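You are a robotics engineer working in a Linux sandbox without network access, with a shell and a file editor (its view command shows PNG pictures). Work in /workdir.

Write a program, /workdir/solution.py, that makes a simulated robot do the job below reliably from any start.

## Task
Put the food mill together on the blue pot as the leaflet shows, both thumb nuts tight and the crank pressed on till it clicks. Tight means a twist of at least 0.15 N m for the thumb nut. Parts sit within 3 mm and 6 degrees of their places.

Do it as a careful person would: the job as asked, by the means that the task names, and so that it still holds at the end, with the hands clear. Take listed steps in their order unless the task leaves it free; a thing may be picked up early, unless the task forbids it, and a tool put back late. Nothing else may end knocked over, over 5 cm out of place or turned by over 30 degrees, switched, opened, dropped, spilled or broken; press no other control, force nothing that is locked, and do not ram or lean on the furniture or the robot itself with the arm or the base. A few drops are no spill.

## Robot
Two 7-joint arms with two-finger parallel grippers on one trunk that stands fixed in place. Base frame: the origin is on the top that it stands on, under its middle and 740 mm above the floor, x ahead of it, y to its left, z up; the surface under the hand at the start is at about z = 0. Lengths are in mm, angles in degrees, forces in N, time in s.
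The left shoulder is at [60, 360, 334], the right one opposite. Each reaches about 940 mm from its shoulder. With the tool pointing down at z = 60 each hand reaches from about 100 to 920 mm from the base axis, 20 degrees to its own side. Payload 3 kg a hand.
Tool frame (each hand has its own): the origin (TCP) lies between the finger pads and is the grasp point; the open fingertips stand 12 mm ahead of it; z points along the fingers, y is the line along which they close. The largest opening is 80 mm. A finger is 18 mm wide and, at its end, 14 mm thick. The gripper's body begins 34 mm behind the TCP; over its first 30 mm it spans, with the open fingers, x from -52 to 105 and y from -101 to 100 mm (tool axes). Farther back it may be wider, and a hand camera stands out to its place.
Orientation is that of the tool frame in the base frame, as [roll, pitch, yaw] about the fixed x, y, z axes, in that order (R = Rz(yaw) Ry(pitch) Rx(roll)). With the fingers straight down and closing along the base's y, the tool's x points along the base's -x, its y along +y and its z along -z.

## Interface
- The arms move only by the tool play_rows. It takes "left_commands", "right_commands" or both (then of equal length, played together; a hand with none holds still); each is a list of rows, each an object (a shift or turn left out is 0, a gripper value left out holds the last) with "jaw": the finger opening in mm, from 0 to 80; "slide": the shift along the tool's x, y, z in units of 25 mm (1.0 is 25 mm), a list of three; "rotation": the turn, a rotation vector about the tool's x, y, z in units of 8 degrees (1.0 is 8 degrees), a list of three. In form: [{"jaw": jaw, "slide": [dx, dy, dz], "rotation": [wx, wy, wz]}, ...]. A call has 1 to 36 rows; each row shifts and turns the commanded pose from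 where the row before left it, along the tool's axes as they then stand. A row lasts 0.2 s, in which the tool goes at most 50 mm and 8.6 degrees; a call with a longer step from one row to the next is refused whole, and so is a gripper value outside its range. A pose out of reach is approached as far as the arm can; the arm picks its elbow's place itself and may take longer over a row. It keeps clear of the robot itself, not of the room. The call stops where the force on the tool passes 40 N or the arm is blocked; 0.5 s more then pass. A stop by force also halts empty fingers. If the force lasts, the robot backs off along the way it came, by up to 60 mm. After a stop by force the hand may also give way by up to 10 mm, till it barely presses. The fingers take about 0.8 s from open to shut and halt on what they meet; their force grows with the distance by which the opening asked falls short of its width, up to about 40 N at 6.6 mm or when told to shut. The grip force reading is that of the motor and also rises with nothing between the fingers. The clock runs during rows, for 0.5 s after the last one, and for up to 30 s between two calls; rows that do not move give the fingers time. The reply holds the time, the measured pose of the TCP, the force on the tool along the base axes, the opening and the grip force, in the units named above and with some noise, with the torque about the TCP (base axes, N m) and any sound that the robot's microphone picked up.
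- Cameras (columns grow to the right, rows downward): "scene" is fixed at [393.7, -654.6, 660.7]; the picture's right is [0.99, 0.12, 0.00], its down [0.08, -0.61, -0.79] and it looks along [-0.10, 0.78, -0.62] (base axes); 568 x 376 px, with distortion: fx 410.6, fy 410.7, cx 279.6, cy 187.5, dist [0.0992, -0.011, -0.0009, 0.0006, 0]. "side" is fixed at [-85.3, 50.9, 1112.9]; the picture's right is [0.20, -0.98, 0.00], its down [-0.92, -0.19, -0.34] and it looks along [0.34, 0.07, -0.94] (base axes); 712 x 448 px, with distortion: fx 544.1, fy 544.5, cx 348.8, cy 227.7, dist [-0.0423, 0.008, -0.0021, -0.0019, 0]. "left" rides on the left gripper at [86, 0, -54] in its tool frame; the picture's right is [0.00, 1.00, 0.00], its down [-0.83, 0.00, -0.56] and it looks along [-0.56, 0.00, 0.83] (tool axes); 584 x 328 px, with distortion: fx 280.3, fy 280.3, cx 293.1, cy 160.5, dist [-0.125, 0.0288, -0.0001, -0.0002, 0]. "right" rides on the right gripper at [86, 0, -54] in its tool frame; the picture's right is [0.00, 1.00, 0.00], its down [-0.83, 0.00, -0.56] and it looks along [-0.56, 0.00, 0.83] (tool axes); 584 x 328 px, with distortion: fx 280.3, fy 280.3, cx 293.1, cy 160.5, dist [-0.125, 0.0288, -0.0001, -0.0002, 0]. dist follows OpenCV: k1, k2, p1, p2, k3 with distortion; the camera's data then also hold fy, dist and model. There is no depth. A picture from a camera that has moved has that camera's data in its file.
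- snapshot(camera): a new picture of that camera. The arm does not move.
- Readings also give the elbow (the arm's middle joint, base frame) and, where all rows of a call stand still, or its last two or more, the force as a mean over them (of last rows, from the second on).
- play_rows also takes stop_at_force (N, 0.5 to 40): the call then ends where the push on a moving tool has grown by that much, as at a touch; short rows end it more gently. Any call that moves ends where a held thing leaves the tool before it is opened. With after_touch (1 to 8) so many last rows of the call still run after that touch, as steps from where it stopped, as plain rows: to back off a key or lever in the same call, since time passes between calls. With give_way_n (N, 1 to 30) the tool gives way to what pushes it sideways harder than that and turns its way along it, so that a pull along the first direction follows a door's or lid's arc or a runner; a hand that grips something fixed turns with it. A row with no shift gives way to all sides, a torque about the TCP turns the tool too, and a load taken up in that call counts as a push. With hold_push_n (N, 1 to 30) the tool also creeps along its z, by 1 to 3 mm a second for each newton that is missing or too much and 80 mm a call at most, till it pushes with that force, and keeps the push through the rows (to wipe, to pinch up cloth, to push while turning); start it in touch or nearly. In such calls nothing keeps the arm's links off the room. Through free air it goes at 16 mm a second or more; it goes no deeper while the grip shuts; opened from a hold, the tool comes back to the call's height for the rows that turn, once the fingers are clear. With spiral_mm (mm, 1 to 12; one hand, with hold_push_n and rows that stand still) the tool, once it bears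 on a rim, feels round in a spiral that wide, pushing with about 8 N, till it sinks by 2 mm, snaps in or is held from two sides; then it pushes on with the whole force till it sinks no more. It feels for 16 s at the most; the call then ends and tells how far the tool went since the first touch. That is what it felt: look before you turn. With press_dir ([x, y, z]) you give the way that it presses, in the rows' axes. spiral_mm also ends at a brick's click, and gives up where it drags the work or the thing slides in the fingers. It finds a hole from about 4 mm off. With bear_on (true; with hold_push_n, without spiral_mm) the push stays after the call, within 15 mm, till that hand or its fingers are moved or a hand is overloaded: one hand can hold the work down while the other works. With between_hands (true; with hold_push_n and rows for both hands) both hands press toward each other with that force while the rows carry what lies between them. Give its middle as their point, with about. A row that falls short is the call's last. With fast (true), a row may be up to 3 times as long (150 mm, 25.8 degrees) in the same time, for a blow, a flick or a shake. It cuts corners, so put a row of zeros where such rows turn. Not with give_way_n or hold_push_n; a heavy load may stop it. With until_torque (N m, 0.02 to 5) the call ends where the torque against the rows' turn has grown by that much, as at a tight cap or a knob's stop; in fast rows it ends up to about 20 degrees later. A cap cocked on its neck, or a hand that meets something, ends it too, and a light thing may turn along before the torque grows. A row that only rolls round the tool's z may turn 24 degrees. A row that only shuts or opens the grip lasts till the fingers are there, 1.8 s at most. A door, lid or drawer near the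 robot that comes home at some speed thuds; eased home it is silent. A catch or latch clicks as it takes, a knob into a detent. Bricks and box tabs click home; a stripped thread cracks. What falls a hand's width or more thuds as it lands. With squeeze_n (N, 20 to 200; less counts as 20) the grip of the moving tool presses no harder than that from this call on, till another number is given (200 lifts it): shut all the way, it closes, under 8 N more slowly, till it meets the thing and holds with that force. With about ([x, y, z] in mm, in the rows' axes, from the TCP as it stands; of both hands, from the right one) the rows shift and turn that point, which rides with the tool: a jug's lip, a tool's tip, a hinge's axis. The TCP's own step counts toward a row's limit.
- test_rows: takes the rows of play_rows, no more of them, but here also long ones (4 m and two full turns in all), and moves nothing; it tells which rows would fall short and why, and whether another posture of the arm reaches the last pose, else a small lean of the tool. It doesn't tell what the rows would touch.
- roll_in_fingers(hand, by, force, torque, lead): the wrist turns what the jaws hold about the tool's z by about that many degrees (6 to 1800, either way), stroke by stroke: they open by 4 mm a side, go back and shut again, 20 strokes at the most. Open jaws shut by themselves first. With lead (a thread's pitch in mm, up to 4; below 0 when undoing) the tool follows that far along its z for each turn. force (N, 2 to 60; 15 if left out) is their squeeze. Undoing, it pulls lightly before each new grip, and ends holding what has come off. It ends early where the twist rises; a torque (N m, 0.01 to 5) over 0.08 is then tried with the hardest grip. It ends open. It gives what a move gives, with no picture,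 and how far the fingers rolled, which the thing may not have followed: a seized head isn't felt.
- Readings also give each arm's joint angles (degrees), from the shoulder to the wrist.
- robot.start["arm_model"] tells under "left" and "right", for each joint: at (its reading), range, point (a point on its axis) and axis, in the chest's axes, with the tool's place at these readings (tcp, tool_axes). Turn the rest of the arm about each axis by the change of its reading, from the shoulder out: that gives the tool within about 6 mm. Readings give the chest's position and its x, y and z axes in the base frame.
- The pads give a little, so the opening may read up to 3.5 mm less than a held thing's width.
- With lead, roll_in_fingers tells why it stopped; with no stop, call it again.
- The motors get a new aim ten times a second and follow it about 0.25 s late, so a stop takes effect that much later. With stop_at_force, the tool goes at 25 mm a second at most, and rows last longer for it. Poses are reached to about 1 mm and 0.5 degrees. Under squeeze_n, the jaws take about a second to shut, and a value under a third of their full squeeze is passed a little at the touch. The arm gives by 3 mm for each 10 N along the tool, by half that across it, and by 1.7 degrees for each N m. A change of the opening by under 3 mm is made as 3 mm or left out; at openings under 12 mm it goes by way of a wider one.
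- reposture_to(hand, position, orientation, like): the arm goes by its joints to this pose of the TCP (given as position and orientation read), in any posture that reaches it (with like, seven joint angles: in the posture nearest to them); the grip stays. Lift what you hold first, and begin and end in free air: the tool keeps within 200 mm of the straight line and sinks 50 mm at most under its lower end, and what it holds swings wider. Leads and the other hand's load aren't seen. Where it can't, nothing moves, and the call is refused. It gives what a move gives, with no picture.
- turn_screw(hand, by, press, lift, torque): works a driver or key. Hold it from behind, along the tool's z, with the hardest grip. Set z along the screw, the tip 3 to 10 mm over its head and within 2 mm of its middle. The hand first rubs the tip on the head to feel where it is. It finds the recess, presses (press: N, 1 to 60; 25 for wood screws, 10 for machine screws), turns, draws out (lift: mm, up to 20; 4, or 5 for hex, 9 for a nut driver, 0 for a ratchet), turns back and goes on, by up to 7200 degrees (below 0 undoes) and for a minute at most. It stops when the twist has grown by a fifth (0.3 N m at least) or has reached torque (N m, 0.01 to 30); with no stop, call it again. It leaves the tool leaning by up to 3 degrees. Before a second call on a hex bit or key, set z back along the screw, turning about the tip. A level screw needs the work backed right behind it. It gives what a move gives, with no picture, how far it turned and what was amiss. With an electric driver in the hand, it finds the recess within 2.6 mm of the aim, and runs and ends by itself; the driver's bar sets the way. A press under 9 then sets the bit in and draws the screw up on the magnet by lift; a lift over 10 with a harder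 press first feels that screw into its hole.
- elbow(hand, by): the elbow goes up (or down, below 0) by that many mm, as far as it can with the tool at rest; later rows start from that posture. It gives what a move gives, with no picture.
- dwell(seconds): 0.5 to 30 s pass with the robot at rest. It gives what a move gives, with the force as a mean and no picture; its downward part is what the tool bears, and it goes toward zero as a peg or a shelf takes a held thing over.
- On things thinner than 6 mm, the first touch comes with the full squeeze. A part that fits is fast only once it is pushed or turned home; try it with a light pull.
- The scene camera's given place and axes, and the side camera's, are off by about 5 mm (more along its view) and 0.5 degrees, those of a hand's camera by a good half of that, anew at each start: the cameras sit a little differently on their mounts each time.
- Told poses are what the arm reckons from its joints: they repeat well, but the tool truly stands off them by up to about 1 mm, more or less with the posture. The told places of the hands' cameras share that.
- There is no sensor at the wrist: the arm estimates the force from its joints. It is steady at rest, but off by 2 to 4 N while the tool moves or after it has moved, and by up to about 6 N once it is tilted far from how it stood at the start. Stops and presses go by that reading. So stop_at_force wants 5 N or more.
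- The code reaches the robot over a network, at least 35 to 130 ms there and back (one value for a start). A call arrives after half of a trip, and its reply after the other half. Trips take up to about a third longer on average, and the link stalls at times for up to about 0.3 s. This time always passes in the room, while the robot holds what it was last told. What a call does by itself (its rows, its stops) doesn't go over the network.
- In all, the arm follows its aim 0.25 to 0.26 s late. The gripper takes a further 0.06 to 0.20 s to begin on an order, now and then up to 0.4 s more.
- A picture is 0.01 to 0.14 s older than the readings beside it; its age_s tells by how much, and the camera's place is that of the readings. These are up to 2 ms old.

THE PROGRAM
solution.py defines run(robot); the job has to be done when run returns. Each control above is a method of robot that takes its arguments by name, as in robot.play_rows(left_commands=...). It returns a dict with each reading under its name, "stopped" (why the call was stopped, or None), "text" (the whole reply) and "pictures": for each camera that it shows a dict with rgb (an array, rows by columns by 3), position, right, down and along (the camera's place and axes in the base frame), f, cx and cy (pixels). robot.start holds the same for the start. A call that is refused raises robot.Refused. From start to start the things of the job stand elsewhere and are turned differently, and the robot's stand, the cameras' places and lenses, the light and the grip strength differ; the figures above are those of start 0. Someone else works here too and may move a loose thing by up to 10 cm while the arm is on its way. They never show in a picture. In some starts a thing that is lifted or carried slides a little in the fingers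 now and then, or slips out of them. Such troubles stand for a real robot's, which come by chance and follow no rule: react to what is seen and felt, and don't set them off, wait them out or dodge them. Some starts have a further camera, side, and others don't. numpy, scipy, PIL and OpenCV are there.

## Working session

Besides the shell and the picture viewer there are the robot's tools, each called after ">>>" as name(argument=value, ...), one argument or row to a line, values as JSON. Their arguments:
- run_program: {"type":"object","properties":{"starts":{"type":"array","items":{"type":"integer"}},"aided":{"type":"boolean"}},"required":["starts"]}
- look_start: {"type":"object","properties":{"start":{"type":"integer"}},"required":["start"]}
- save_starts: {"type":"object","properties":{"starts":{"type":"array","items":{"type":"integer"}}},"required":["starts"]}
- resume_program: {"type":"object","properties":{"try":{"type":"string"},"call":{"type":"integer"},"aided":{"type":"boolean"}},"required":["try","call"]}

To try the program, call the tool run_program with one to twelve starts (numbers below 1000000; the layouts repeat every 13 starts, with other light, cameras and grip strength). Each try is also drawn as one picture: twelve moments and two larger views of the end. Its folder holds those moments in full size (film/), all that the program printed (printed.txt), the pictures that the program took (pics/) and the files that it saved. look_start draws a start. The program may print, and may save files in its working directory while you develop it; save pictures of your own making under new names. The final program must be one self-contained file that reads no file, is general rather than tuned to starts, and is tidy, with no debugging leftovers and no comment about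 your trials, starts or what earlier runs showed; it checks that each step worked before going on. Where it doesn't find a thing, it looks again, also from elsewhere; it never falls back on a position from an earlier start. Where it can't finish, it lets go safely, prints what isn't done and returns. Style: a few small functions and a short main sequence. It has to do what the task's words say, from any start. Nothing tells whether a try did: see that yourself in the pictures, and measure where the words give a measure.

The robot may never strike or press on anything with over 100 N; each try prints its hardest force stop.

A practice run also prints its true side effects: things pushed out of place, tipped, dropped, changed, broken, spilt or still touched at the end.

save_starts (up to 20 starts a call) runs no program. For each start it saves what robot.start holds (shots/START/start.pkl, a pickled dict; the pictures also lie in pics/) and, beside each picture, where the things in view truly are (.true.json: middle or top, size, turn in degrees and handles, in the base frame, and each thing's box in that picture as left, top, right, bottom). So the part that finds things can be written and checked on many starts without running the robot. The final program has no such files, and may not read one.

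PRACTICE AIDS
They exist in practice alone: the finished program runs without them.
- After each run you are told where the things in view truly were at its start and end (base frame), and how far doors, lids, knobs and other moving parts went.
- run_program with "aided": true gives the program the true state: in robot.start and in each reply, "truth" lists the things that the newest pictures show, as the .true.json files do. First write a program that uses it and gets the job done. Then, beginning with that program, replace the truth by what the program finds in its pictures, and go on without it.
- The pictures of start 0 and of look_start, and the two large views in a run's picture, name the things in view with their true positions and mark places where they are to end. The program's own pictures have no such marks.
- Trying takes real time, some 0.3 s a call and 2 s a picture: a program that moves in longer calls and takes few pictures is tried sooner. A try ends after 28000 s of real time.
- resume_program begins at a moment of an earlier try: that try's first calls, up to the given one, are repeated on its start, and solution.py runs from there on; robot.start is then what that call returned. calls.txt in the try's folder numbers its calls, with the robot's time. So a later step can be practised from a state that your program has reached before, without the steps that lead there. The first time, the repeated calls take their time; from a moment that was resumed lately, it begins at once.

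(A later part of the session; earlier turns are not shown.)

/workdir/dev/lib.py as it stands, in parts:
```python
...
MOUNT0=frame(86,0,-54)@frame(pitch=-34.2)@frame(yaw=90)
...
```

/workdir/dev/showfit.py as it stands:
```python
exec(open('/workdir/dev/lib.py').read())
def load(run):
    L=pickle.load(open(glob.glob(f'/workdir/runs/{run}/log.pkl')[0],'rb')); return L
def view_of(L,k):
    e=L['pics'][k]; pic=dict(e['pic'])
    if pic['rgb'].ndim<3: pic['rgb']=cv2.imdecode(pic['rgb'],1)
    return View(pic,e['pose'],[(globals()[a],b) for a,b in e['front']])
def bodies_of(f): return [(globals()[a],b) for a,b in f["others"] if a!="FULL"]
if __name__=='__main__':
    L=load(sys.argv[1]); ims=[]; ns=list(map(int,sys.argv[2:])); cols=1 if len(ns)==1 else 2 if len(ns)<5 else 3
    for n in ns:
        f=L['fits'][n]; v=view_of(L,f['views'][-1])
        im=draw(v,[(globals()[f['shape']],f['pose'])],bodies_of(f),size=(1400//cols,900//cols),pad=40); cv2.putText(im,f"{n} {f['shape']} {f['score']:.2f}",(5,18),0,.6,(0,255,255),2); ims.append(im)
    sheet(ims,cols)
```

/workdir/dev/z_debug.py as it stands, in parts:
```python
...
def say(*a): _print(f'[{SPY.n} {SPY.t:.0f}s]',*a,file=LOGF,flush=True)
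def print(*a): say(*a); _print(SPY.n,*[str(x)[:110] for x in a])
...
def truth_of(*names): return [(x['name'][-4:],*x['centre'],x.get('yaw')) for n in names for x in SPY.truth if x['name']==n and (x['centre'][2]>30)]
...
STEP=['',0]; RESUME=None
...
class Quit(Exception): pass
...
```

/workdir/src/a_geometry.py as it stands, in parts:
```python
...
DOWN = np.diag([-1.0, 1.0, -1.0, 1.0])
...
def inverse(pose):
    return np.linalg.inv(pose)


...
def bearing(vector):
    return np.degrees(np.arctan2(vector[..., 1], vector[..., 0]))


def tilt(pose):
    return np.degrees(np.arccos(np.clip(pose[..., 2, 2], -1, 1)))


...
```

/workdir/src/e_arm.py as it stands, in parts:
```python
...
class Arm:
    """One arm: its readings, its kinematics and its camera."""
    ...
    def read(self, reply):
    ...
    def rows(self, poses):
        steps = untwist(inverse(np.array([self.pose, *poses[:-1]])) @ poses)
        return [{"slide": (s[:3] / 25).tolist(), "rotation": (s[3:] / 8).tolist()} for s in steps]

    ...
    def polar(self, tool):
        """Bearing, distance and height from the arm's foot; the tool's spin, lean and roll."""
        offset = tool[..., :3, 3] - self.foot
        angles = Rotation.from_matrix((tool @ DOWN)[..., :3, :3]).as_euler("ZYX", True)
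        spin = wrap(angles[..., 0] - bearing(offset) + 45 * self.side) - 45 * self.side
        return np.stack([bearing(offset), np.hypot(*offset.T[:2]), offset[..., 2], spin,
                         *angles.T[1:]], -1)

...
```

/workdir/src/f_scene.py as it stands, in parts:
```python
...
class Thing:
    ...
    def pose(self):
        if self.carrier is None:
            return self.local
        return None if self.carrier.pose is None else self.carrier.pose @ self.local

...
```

```bash
cd /workdir && export OMP_NUM_THREADS=1 OPENBLAS_NUM_THREADS=1 && sed -n '/STEP 10/,/STEP 12/p' runs/048_start82/log.txt | cut -c1-250 | head -60; python - <<'EOF'
exec(open('/workdir/dev/showfit.py').read().split("if __name__")[0])
L=load('048_start78')
for n in (220,221,222,223,226,228,231,233,237,238,242):
    f=L['fits'][n]; print(n,f['shape'],round(f['score'],2),f['pose'][:3,3],round(bearing(f['pose'][:3,0]),1),[(x['centre'],x['tilt'],x['yaw']) for x in L['pics'][f['views'][-1]]['truth'] if 'crank' in x['name']])
EOF
python dev/showfit.py 048_start78 221 223 228 233 237 238
```

```text
[770 1825s] STEP 10 tighten thumb nut [('bowl', 545.0, 152.0, 108.0, 103.0), (' pot', 543.0, 151.0, 45.0, 105.0)]
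[780 1849s]     fit#187 BARRED_BOWL 0.72 d [-0.8 -0.3 -0. ] [-0.1 -0.1  0.2] at [543.9 151.8  60. ] tilt 0.1
[781 1853s]   feel False left [-0.7  0.5  0.1] F [0.1, -0.2, 1.4]
[802 1899s]   turn 41/48 twist 0.02 rest 0.0 4 [(' nut', 522.0, 247.0, 156.0, -75.0), (' nut', 566.0, 56.0, 151.0, -113.0), ('bowl', 544.0, 152.0, 108.0, 103.0), (' pot', 543.0, 151.0, 45.0, 105.0)]
[814 1922s]   turn 23/48 twist 0.07 rest -0.05 4 [(' nut', 523.0, 247.0, 156.0, -174.0), (' nut', 559.0, 54.0, 151.0, -114.0), ('bowl', 541.0, 150.0, 108.0, 100.0), (' pot', 543.0, 151.0, 45.0, 105.0)]
[818 1929s]   turn 35/48 twist 0.05 rest 0.03 4 [(' nut', 523.0, 247.0, 156.0, 151.0), (' nut', 559.0, 54.0, 151.0, -115.0), ('bowl', 541.0, 150.0, 108.0, 100.0), (' pot', 543.0, 151.0, 45.0, 105.0)]
[825 1941s]   turn 18/48 twist 0.15 rest -0.03 4 [(' nut', 524.0, 247.0, 156.0, 83.0), (' nut', 558.0, 54.0, 151.0, -115.0), ('bowl', 541.0, 150.0, 108.0, 100.0), (' pot', 543.0, 151.0, 45.0, 105.0)]
[829 1948s]   turn 36/45 twist 0.00 rest 0.04 4 [(' nut', 524.0, 247.0, 156.0, 46.0), (' nut', 558.0, 54.0, 151.0, -114.0), ('bowl', 541.0, 150.0, 108.0, 100.0), (' pot', 543.0, 151.0, 45.0, 105.0)]
[844 1982s]   turn 35/48 twist 0.11 rest -0.07 4 [(' nut', 521.0, 243.0, 155.0, -70.0), (' nut', 567.0, 53.0, 151.0, -111.0), ('bowl', 544.0, 148.0, 108.0, 103.0), (' pot', 545.0, 150.0, 45.0, 107.0)]
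[848 1988s]   turn 31/36 twist 0.20 rest 0.03 4 [(' nut', 518.0, 245.0, 155.0, -100.0), (' nut', 567.0, 55.0, 151.0, -110.0), ('bowl', 543.0, 150.0, 108.0, 104.0), (' pot', 545.0, 150.0, 45.0, 107.0)]
[857 2009s]   turn 43/48 twist 0.06 rest -0.01 4 [(' nut', 519.0, 247.0, 155.0, 168.0), (' nut', 569.0, 57.0, 151.0, -109.0), ('bowl', 544.0, 152.0, 108.0, 105.0), (' pot', 545.0, 150.0, 45.0, 107.0)]
[861 2015s]   turn 21/48 twist 0.24 rest -0.11 4 [(' nut', 520.0, 247.0, 155.0, 147.0), (' nut', 569.0, 57.0, 151.0, -109.0), ('bowl', 544.0, 152.0, 108.0, 104.0), (' pot', 545.0, 150.0, 45.0, 107.0)]
[865 2021s]   turn 23/48 twist 0.03 rest -0.09 4 [(' nut', 520.0, 247.0, 155.0, 123.0), (' nut', 568.0, 57.0, 151.0, -109.0), ('bowl', 544.0, 152.0, 108.0, 104.0), (' pot', 545.0, 150.0, 45.0, 107.0)]
[880 2051s]   turn 37/48 twist -0.05 rest 0.0 4 [(' nut', 520.0, 247.0, 154.0, -44.0), (' nut', 568.0, 57.0, 151.0, -109.0), ('bowl', 544.0, 152.0, 108.0, 104.0), (' pot', 545.0, 150.0, 45.0, 107.0)]
[884 2058s]   turn 51/48 twist 0.07 rest 0.04 4 [(' nut', 521.0, 248.0, 154.0, -95.0), (' nut', 568.0, 57.0, 151.0, -109.0), ('bowl', 544.0, 153.0, 108.0, 104.0), (' pot', 545.0, 150.0, 45.0, 107.0)]
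[891 2070s]   turn 31/32 twist 0.03 rest 0.01 4 [(' nut', 526.0, 247.0, 154.0, -176.0), (' nut', 561.0, 54.0, 151.0, -112.0), ('bowl', 544.0, 150.0, 108.0, 100.0), (' pot', 545.0, 150.0, 45.0, 107.0)]
[900 2090s]   turn 37/48 twist 0.23 rest -0.05 4 [(' nut', 524.0, 247.0, 154.0, 102.0), (' nut', 563.0, 55.0, 151.0, -111.0), ('bowl', 543.0, 151.0, 108.0, 102.0), (' pot', 545.0, 150.0, 45.0, 107.0)]
[904 2096s]   turn 36/48 twist 0.09 rest 0.01 4 [(' nut', 524.0, 246.0, 154.0, 65.0), (' nut', 562.0, 54.0, 151.0, -111.0), ('bowl', 543.0, 150.0, 108.0, 101.0), (' pot', 545.0, 150.0, 45.0, 107.0)]
[908 2103s]   turn 45/48 twist 0.10 rest -0.01 4 [(' nut', 524.0, 246.0, 154.0, 20.0), (' nut', 562.0, 54.0, 151.0, -111.0), ('bowl', 543.0, 150.0, 108.0, 101.0), (' pot', 545.0, 150.0, 45.0, 107.0)]
[912 2111s]   turn 47/48 twist 0.19 rest -0.09 4 [(' nut', 524.0, 246.0, 153.0, -28.0), (' nut', 561.0, 54.0, 151.0, -111.0), ('bowl', 542.0, 150.0, 108.0, 101.0), (' pot', 545.0, 150.0, 45.0, 107.0)]
[924 2139s]   turn 55/48 twist 0.05 rest -0.01 4 [(' nut', 524.0, 245.0, 153.0, -113.0), (' nut', 569.0, 54.0, 151.0, -109.0), ('bowl', 546.0, 149.0, 108.0, 103.0), (' pot', 547.0, 151.0, 45.0, 109.0)]
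[928 2145s]   turn 26/48 twist 0.09 rest 0.09 4 [(' nut', 522.0, 245.0, 153.0, -140.0), (' nut', 569.0, 55.0, 151.0, -108.0), ('bowl', 546.0, 150.0, 108.0, 104.0), (' pot', 547.0, 151.0, 45.0, 109.0)]
[943 2174s]   turn 22/48 twist 0.00 rest 0.06 4 [(' nut', 522.0, 248.0, 153.0, 65.0), (' nut', 571.0, 58.0, 151.0, -108.0), ('bowl', 546.0, 153.0, 108.0, 105.0), (' pot', 547.0, 151.0, 45.0, 109.0)]
[947 2181s]   turn 52/48 twist 0.09 rest 0.06 4 [(' nut', 523.0, 247.0, 152.0, 13.0), (' nut', 569.0, 57.0, 151.0, -109.0), ('bowl', 546.0, 152.0, 108.0, 103.0), (' pot', 547.0, 151.0, 45.0, 109.0)]
[951 2187s]   turn 28/46 twist 0.04 rest -0.08 4 [(' nut', 523.0, 247.0, 152.0, -16.0), (' nut', 568.0, 56.0, 151.0, -109.0), ('bowl', 546.0, 152.0, 108.0, 103.0), (' pot', 547.0, 151.0, 45.0, 109.0)]
[960 2208s]   turn 40/48 twist 0.10 rest -0.13 4 [(' nut', 520.0, 247.0, 152.0, -101.0), (' nut', 572.0, 58.0, 151.0, -106.0), ('bowl', 546.0, 153.0, 108.0, 105.0), (' pot', 547.0, 151.0, 45.0, 109.0)]
[964 2213s]   turn 14/48 twist 0.01 rest -0.08 4 [(' nut', 520.0, 247.0, 152.0, -115.0), (' nut', 572.0, 58.0, 151.0, -106.0), ('bowl', 546.0, 153.0, 108.0, 105.0), (' pot', 547.0, 151.0, 45.0, 109.0)]
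[968 2219s]   turn 25/48 twist 0.07 rest -0.01 4 [(' nut', 521.0, 247.0, 152.0, -140.0), (' nut', 571.0, 58.0, 151.0, -107.0), ('bowl', 546.0, 153.0, 108.0, 105.0), (' pot', 547.0, 151.0, 45.0, 109.0)]
[975 2230s]   turn 30/41 twist 0.16 rest 0.03 4 [(' nut', 524.0, 246.0, 152.0, 142.0), (' nut', 566.0, 55.0, 151.0, -109.0), ('bowl', 545.0, 151.0, 108.0, 102.0), (' pot', 547.0, 151.0, 45.0, 109.0)]
[981 2242s]   turn 13/48 twist -0.03 rest -0.02 4 [(' nut', 523.0, 247.0, 152.0, 131.0), (' nut', 568.0, 56.0, 151.0, -108.0), ('bowl', 546.0, 151.0, 108.0, 103.0), (' pot', 547.0, 151.0, 45.0, 109.0)]
[985 2247s]   turn 16/48 twist 0.12 rest -0.11 4 [(' nut', 522.0, 247.0, 152.0, 116.0), (' nut', 568.0, 57.0, 151.0, -108.0), ('bowl', 545.0, 152.0, 108.0, 104.0), (' pot', 547.0, 151.0, 45.0, 109.0)]
[989 2252s]   turn 13/48 twist 0.14 rest 0.0 4 [(' nut', 525.0, 245.0, 152.0, 103.0), (' nut', 569.0, 54.0, 151.0, -108.0), ('bowl', 547.0, 149.0, 108.0, 103.0), (' pot', 547.0, 151.0, 45.0, 109.0)]
[993 2258s]   turn 21/48 twist 0.04 rest -0.03 4 [(' nut', 523.0, 247.0, 152.0, 84.0), (' nut', 567.0, 56.0, 151.0, -108.0), ('bowl', 545.0, 152.0, 108.0, 103.0), (' pot', 547.0, 151.0, 45.0, 109.0)]
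[997 2263s]   turn 19/48 twist 0.01 rest 0.0 4 [(' nut', 524.0, 247.0, 152.0, 65.0), (' nut', 569.0, 56.0, 151.0, -108.0), ('bowl', 546.0, 152.0, 108.0, 103.0), (' pot', 547.0, 151.0, 45.0, 109.0)]
[1001 2269s]   turn 38/48 twist 0.05 rest 0.08 4 [(' nut', 524.0, 247.0, 152.0, 27.0), (' nut', 566.0, 56.0, 151.0, -109.0), ('bowl', 545.0, 152.0, 108.0, 102.0), (' pot', 547.0, 151.0, 45.0, 109.0)]
[1016 2301s]   turn 42/48 twist 0.05 rest -0.03 4 [(' nut', 522.0, 248.0, 151.0, -141.0), (' nut', 568.0, 57.0, 151.0, -107.0), ('bowl', 545.0, 152.0, 108.0, 104.0), (' pot', 547.0, 151.0, 45.0, 109.0)]
[1020 2307s]   turn 26/48 twist 0.12 rest 0.02 4 [(' nut', 523.0, 248.0, 151.0, -166.0), (' nut', 567.0, 57.0, 151.0, -108.0), ('bowl', 545.0, 152.0, 108.0, 103.0), (' pot', 547.0, 151.0, 45.0, 109.0)]
[1024 2312s]   turn 9/48 twist 0.24 rest 0.02 4 [(' nut', 525.0, 247.0, 151.0, -169.0), (' nut', 564.0, 55.0, 151.0, -109.0), ('bowl', 545.0, 151.0, 108.0, 102.0), (' pot', 547.0, 151.0, 45.0, 109.0)]
[1028 2316s]   turn 9/48 twist 0.26 rest -0.05 4 [(' nut', 524.0, 246.0, 151.0, -168.0), (' nut', 565.0, 55.0, 151.0, -109.0), ('bowl', 545.0, 151.0, 108.0, 102.0), (' pot', 546.0, 151.0, 45.0, 109.0)]
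[1031 2319s]     fit#188 BARRED_BOWL 0.71 d [ 0.7 -1.6  0.1] [ 0.  -0.1 -0.6] at [544.6 150.2  60.1] tilt 0.1
[1031 2319s] STEP 11 centre_bowl 0 [('bowl', 545.0, 151.0, 108.0, 102.0), (' pot', 546.0, 151.0, 45.0, 109.0)]
[1036 2330s] plan bowl seat 0.5 left (r609 z125 s-89 l0) -> (r609 z125 s-89 l0) +0.0
[1041 2343s]     fit#189 BARRED_BOWL 0.72 d [1.5 1.2 1.9] [ 0.3 -0.4 -0.5] at [546.1 151.4  61.9] tilt 0.5
[1045 2347s]     fit#190 BARRED_BOWL 0.63 d [-1.2 -0.7  0.5] [-0.1  0.   0.5] at [544.9 150.6  60.5] tilt 0.1
[1045 2347s]     fit#191 BARRED_BOWL 0.65 d [0.  0.2 0.7] [ 0.1 -0.2 -0.5] at [544.9 150.8  60.7] tilt 0.3
[1045 2347s]     fit#192 BARRED_BOWL 0.65 d [ 0.  -0.   0.7] [ 0.1 -0.2  0. ] at [544.9 150.8  60.7] tilt 0.3
[1045 2347s]     fit#193 POT 0.60 d [3.6 0.1 0.6] [ 0.1 -0.2  0.3] at [546.4 151.3   0.6] tilt 0.2
[1046 2352s]   feel False left [0.6 0.6 1.6] F [-0.3, -0.5, 1.3]
[1047 2353s]   shut 2.1
[1048 2355s]   feel False left [-0.7 -0.2  0.5] F [-0.7, -0.1, 3.0]
[1058 2368s]     fit#194 BARRED_BOWL 0.73 d [1.1 0.5 1.1] [ 0.2 -0.3 -0.7] at [547.3 151.7  61.1] tilt 0.4
[1061 2371s]     fit#195 BARRED_BOWL 0.63 d [-1.2 -1.   0.2] [ 0.   0.1 -0.1] at [546.2 150.7  60.2] tilt 0.1
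[1061 2371s]     fit#196 BARRED_BOWL 0.67 d [0.3 0.2 0.5] [-0.  -0.   0.3] at [546.5 151.   60.5] tilt 0.0
[1061 2371s]     fit#197 BARRED_BOWL 0.67 d [-0.  -0.1  0.4] [-0.1 -0.   0.1] at [546.4 150.9  60.4] tilt 0.1
[1061 2371s]     fit#198 POT 0.56 d [-0.2 -0.3 -0. ] [ 0.2 -0.1 -0.1] at [546.2 151.   -0. ] tilt 0.3
[1061 2371s] STEP 12 mount crank [('bowl', 546.0, 151.0, 108.0, 105.0), (' pot', 546.0, 151.0, 45.0, 109.0)]
220 CRANK 0.7 [ 398.5  -219.89   -0.86] 90.4 [([398.0, -190.0, 20.0], 0, 90.0)]
221 CRANK 0.58 [186.51 150.3  196.62] 83.4 [([196.0, 178.0, 216.0], 1, 71.0)]
222 CRANK 0.65 [186.7  150.73 195.91] 89.1 [([196.0, 178.0, 216.0], 1, 71.0)]
223 CRANK 0.69 [186.98 150.84 195.58] 91.8 [([196.0, 178.0, 216.0], 1, 71.0)]
226 CRANK 0.68 [183.4  146.69 178.22] 81.9 [([196.0, 174.0, 198.0], 0, 64.0)]
228 CRANK 0.67 [183.32 146.45 178.38] 81.0 [([196.0, 174.0, 198.0], 0, 64.0)]
231 CRANK 0.63 [183.86 147.62 160.54] 85.0 [([196.0, 175.0, 181.0], 0, 66.0)]
233 CRANK 0.65 [183.84 147.31 160.94] 86.0 [([196.0, 175.0, 181.0], 0, 66.0)]
237 CRANK 0.44 [185.14 150.2  161.08] 89.2 [([197.0, 178.0, 180.0], 2, 66.0)]
238 CRANK 0.63 [184.33 149.2  162.9 ] 66.2 [([197.0, 178.0, 180.0], 2, 66.0)]
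242 CRANK 0.55 [184.81 149.73 160.76] 67.1 [([197.0, 178.0, 180.0], 2, 66.0)]
```

View /workdir/v/m.png

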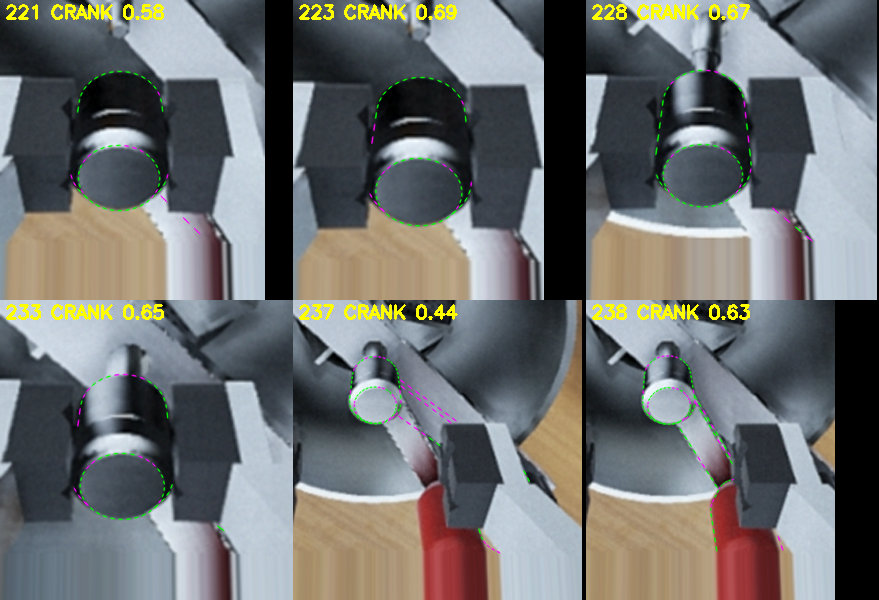

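```bash
cd /workdir && sed -n '770,850p' runs/048_start82/calls.txt | cut -c1-200; cat dev/t45.py
```

```text
770 1825.0 s snapshot
771 1826.9 s play_rows
772 1830.2 s play_rows
773 1832.7 s reposture_to
774 1835.2 s reposture_to
775 1837.9 s reposture_to
776 1841.3 s play_rows
777 1844.7 s reposture_to
778 1846.8 s reposture_to
779 1848.9 s play_rows
780 1849.0 s snapshot
781 1852.7 s play_rows
782 1854.0 s play_rows
783 1858.2 s play_rows
784 1859.5 s play_rows
785 1860.9 s play_rows
786 1864.0 s play_rows
787 1865.2 s play_rows
788 1870.7 s play_rows
789 1872.5 s play_rows
790 1874.2 s play_rows
791 1877.2 s play_rows
792 1878.5 s play_rows
793 1879.9 s play_rows
794 1884.1 s play_rows
795 1885.4 s play_rows
796 1886.8 s play_rows
797 1889.9 s play_rows
798 1891.1 s play_rows
799 1892.4 s play_rows
800 1896.5 s play_rows
801 1897.5 s play_rows
802 1898.8 s play_rows
803 1900.0 s play_rows
804 1902.1 s play_rows
805 1903.3 s play_rows
806 1908.8 s play_rows
807 1910.8 s play_rows
808 1912.2 s play_rows
809 1915.7 s play_rows
810 1916.9 s play_rows
811 1918.2 s play_rows
812 1919.8 s play_rows
813 1920.9 s play_rows
814 1922.1 s play_rows
815 1923.6 s play_rows
816 1926.6 s play_rows
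817 1927.7 s play_rows
818 1929.0 s play_rows
819 1930.4 s play_rows
820 1934.7 s play_rows
821 1936.1 s play_rows
822 1937.3 s play_rows
823 1939.0 s play_rows
824 1940.0 s play_rows
825 1941.3 s play_rows
826 1942.8 s play_rows
827 1945.8 s play_rows
828 1946.8 s play_rows
829 1948.1 s play_rows
830 1953.5 s play_rows
831 1955.5 s play_rows
832 1956.9 s play_rows
833 1959.9 s play_rows
834 1961.3 s play_rows
835 1962.7 s play_rows
836 1967.0 s play_rows
837 1968.8 s play_rows
838 1970.1 s play_rows
839 1973.2 s play_rows
840 1974.8 s play_rows
841 1976.2 s play_rows
842 1979.7 s play_rows
843 1980.7 s play_rows
844 1982.0 s play_rows
845 1983.4 s play_rows
846 1985.9 s play_rows
847 1986.9 s play_rows
848 1988.2 s play_rows
849 1993.6 s play_rows
850 1995.7 s play_rows
import glob,re,sys,numpy as np
for f in sorted(glob.glob(f'runs/{sys.argv[1]}_*/log.txt')):
    txt=open(f).read()
    for blk in re.split(r'\] STEP ',txt)[1:]:
        if not re.match(r'\d+ tighten',blk): continue
        rows=[]
        for m in re.finditer(r'\[(\d+) \d+s\]   turn (-?\d+)/(\d+) twist ([-\d.]+) rest ([-\d.]+) (\d+) (.*)',blk):
            zs=[float(z) for z in re.findall(r"' nut', [-\d.]+, [-\d.]+, ([\d.]+)",m[7])]
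            rows.append((int(m[2]),int(m[3]),float(m[4]),max(zs),int(m[1])))
        loose=[r[2] for r in rows if r[3]>=152]
        c0=int(re.search(r'\[(\d+) ',blk)[1])
        print(f[5:8]+f[14:16],f'calls {rows[-1][4]-c0} n{len(rows):2d} loose {min(loose,default=0):+.2f}..{max(loose,default=0):+.2f} |',*[f'{a}/{b}:{t:+.2f}' + ('!' if z>=152 else '') for a,b,t,z,_ in rows[-4:]])
```

```bash
cd /workdir && cat dev/build.py; ls runs/048_start82 | head -30; python - <<'EOF'
exec(open('/workdir/dev/showfit.py').read().split("if __name__")[0])
L=load('048_start82')
for e in L['pics']:
    if 770<=e['call']<=1031:
        T=e['pose']@inverse(MOUNT0); print(e['call'],T[:3,3],T[:3,:3].round(2).tolist())
d=pickle.load(open('runs/048_start82/scene_770.pkl','rb')); print(d['step'],d['call'])
EOF
sed -i 's/max(zs)/max(zs,default=0)/' dev/t45.py; python dev/t45.py 048; python dev/t45.py 046
```

```text
import glob,sys
parts=sorted(glob.glob('/workdir/src/[a-y]_*.py'))
text=''.join(open(f).read() for f in parts)
for extra in sys.argv[1:]: text+='\n\n'+open(extra).read()
open('/workdir/solution.py','w').write(text); print(len(text.splitlines()),'lines')
calls.txt
film
film.png
log.pkl
log.txt
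pics
printed.txt
scene_1031.pkl
scene_1061.pkl
scene_1139.pkl
scene_1160.pkl
scene_1165.pkl
scene_136.pkl
scene_156.pkl
scene_187.pkl
scene_216.pkl
scene_246.pkl
scene_277.pkl
scene_395.pkl
scene_607.pkl
scene_770.pkl
scene_94.pkl
solution.py
770 [522.   250.81 212.13] [[-0.12, -0.99, 0.0], [-0.99, 0.12, 0.0], [-0.0, -0.0, -1.0]]
780 [523.   250.98 206.7 ] [[-0.79, 0.62, -0.0], [0.62, 0.79, 0.0], [0.01, -0.0, -1.0]]
1031 [523.39 246.97 207.61] [[-0.78, 0.62, -0.0], [0.62, 0.78, 0.0], [0.0, 0.0, -1.0]]
10 770
04876 calls 196 n13 loose -0.04..+0.02 | 30/48:-0.01! 20/48:-0.02! 19/48:+0.01! 38/48:+0.30
04876 calls 182 n 5 loose -0.02..-0.01 | 25/48:-0.01! 23/48:-0.02! 35/48:+0.18 10/48:+0.29
04877 calls 194 n11 loose +0.00..+0.00 | 36/48:+0.00 19/48:+0.14 9/48:+0.20 12/44:+0.42
04877 calls 185 n 8 loose -0.03..+0.00 | 21/23:-0.01! 18/48:-0.03! 20/48:-0.03! 29/48:+0.29
04878 calls 186 n 8 loose +0.01..+0.07 | 51/48:+0.00 27/48:-0.01 37/48:+0.05 25/48:+0.38
04878 calls 159 n 2 loose -0.03..-0.03 | 32/48:-0.03! 36/48:+0.30
04879 calls 211 n19 loose -0.03..+0.03 | 10/48:+0.02 43/48:+0.09 9/43:+0.26 9/34:+0.29
04879 calls 221 n23 loose -0.03..+0.10 | 17/48:+0.01! 46/48:+0.03 30/48:+0.18 11/45:+0.33
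04880 calls 214 n20 loose -0.02..+0.04 | 37/48:+0.00 17/48:-0.03 18/48:+0.04 8/48:+0.51
04880 calls 213 n24 loose -0.02..+0.01 | 34/48:-0.03 31/48:+0.00 26/48:+0.25 8/29:+0.33
04881 calls 176 n 2 loose +0.00..+0.00 | 23/24:+0.00 12/48:+0.34
04881 calls 184 n 7 loose -0.01..+0.02 | 29/48:-0.01! 17/48:+0.01! 21/48:+0.14 11/48:+0.38
04882 calls 199 n13 loose -0.02..+0.02 | 38/48:+0.02! 18/48:-0.01 46/48:+0.00 13/48:+0.29
04882 calls 248 n36 loose -0.05..+0.24 | 42/48:+0.05 26/48:+0.12 9/48:+0.24 9/48:+0.26
04883 calls 184 n 4 loose +0.00..+0.00 | 35/48:+0.05 14/48:+0.04 18/48:+0.25 9/48:+0.42
04883 calls 184 n 4 loose -0.03..-0.03 | 30/48:-0.03! 15/48:+0.14 20/48:+0.18 9/38:+0.34
04664 calls 191 n11 loose -0.03..+0.07 | 16/48:+0.07! 23/48:-0.01 52/48:+0.20 8/45:+0.47
04664 calls 192 n12 loose -0.07..+0.19 | 55/48:-0.07! 15/48:-0.02 21/48:+0.07 11/36:+0.30
04665 calls 183 n 5 loose -0.03..+0.01 | 37/48:-0.02! 13/48:+0.01! 36/32:-0.03! 36/48:+0.37
04665 calls 196 n16 loose -0.04..+0.03 | 48/48:-0.02 13/40:-0.01 42/48:-0.01 38/48:+0.32
04666 calls 185 n11 loose -0.03..+0.01 | 52/48:+0.00! 29/48:+0.02 50/48:+0.01 54/48:+0.32
04666 calls 182 n 8 loose -0.03..+0.03 | 49/48:+0.03! 16/48:-0.03! 52/48:-0.03! 22/48:+0.43
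04667 calls 217 n22 loose -0.04..+0.03 | 13/25:+0.03! 30/24:+0.03 14/48:+0.07 20/48:+0.35
04667 calls 180 n 3 loose -0.02..-0.02 | 39/48:-0.02! 14/48:+0.24 10/48:+0.40
04668 calls 181 n 7 loose -0.03..+0.02 | 45/48:-0.03! 56/48:-0.02! 17/48:+0.21 8/48:+0.42
04668 calls 174 n 3 loose -0.03..+0.02 | 34/48:-0.03! 20/48:+0.02! 55/48:+0.29
04669 calls 176 n 2 loose +0.00..+0.00 | 49/48:+0.18 16/48:+0.38
04670 calls 178 n 4 loose -0.03..+0.00 | 40/48:-0.03! 23/48:+0.00! 40/48:+0.00! 23/48:+0.44
04670 calls 179 n 5 loose -0.02..+0.00 | 38/48:-0.01! 38/48:-0.02! 17/48:+0.04 12/48:+0.40
04671 calls 208 n19 loose -0.03..+0.03 | 18/48:-0.07 19/48:+0.18 9/34:+0.11 10/25:+0.30
04671 calls 195 n12 loose -0.03..+0.03 | 40/48:-0.02! 18/48:-0.01 12/48:+0.19 8/42:+0.34
04672 calls 237 n12 loose -0.03..+0.07 | 35/48:+0.01! 23/24:-0.03! 18/48:-0.01! 14/48:+0.28
04672 calls 191 n11 loose -0.05..+0.02 | 24/42:+0.00! 18/48:-0.05! 29/48:+0.00 40/48:+0.29
04673 calls 185 n 8 loose -0.02..+0.02 | 30/48:+0.02! 26/43:+0.02! 45/48:+0.26 8/27:+0.19
04673 calls 195 n15 loose -0.03..+0.02 | 22/48:-0.03! 53/48:-0.02 53/48:+0.21 9/48:+0.42
04674 calls 181 n 7 loose -0.03..+0.01 | 44/48:+0.00! 20/48:-0.03! 55/48:+0.15 24/48:+0.42
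04674 calls 181 n 4 loose -0.01..-0.01 | 37/48:-0.01! 19/48:-0.01! 11/48:+0.12 10/48:+0.47
04675 calls 184 n 7 loose -0.03..+0.02 | 24/48:-0.03! 49/48:-0.01! 17/23:-0.02! 22/48:+0.41
04675 calls 205 n14 loose -0.05..+0.02 | 27/48:-0.03 52/45:+0.14 9/48:+0.07 14/48:+0.30
```

```bash
cd /workdir && cat > dev/mkres.py <<'EOF'
import sys,pickle,zlib,base64
d=open(f'/workdir/runs/{sys.argv[1]}/scene_{sys.argv[2]}.pkl','rb').read()
open('/workdir/dev/res.py','w').write(f"import zlib,base64\nRESUME=pickle.loads(zlib.decompress(base64.b64decode({base64.b64encode(zlib.compress(d))!r})))\n")
EOF
python dev/mkres.py 048_start82 770; cat > dev/x7.py <<'EOF'
_play=Arm.play
def play(s,rows,**o):
    r=_play(s,rows,**o)
    if STEP[0]=='tighten': say('   P',s.name,len(rows),list(rows[0]),s.pose[:3,3],f'spin {s.polar(s.pose)[3]:.0f} tilt {tilt(s.pose@DOWN):.1f}',s.joints.round(),'F',SPY.last[s.name+'_contact_force'],SPY.last[s.name+'_ft_torque'],s.opening,bool(r),truth_of('mill bowl','enamel pot'))
    return r
Arm.play=play
_att=attempt
def attempt(scene,step,*a):
    if STEP[1]>=RESUME['step']: raise Quit()
    return _att(scene,step,*a)
EOF
python dev/build.py dev/z_debug.py dev/res.py dev/x7.py
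```

```text
1621 lines
```

>>> resume_program(
  try="048_start82",
  call=770,
  aided=true,
)

```text
start 82: the program ran to its end; ended at 2388 s after 276 calls; force stops 0; side effects: none; picture: runs/049_start82/film.png
truly, at the start (base frame, mm): enamel pot middle [543.0, 151.0, 45.0], turned 105.0 degrees; mill bowl middle [871.0, 103.0, 48.0], turned -164.0 degrees; sieve disc middle [283.0, 296.0, 10.0], turned 154.0 degrees; mill paddle middle [133.0, -82.0, 52.0], turned -157.0 degrees; spacer sleeve middle [631.0, -86.0, 8.0], turned -19.0 degrees; cross bar middle [333.0, -45.0, 18.0], turned -176.0 degrees; thumb nut middle [101.0, 80.0, 8.0], turned 54.0 degrees; thumb nut middle [305.0, 127.0, 8.0], turned 76.0 degrees; mill crank middle [525.0, -41.0, 10.0], turned 113.0 degrees; leaflet middle [664.0, -269.0, 133.0], turned -169.0 degrees; bar rest middle [333.0, -45.0, 7.0], turned -176.0 degrees
truly, at the end (base frame, mm): enamel pot middle [547.0, 168.0, 45.0], turned 104.0 degrees; mill bowl middle [545.0, 168.0, 108.0], turned 97.0 degrees; sieve disc middle [544.0, 168.0, 73.0], turned 131.0 degrees; mill paddle middle [543.0, 166.0, 120.0], turned -81.0 degrees; spacer sleeve middle [545.0, 168.0, 126.0], turned -10.0 degrees; cross bar middle [544.0, 168.0, 139.0], turned -83.0 degrees; thumb nut middle [533.0, 265.0, 151.0], turned -172.0 degrees; thumb nut middle [556.0, 70.0, 151.0], turned -117.0 degrees; mill crank middle [525.0, -41.0, 10.0], turned 113.0 degrees; bar rest middle [333.0, -45.0, 7.0], turned -176.0 degrees
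108 Setback: the fingers missed the thumb nut
276 END real 925 cpu 34
276 QUIT (debug limit)
```

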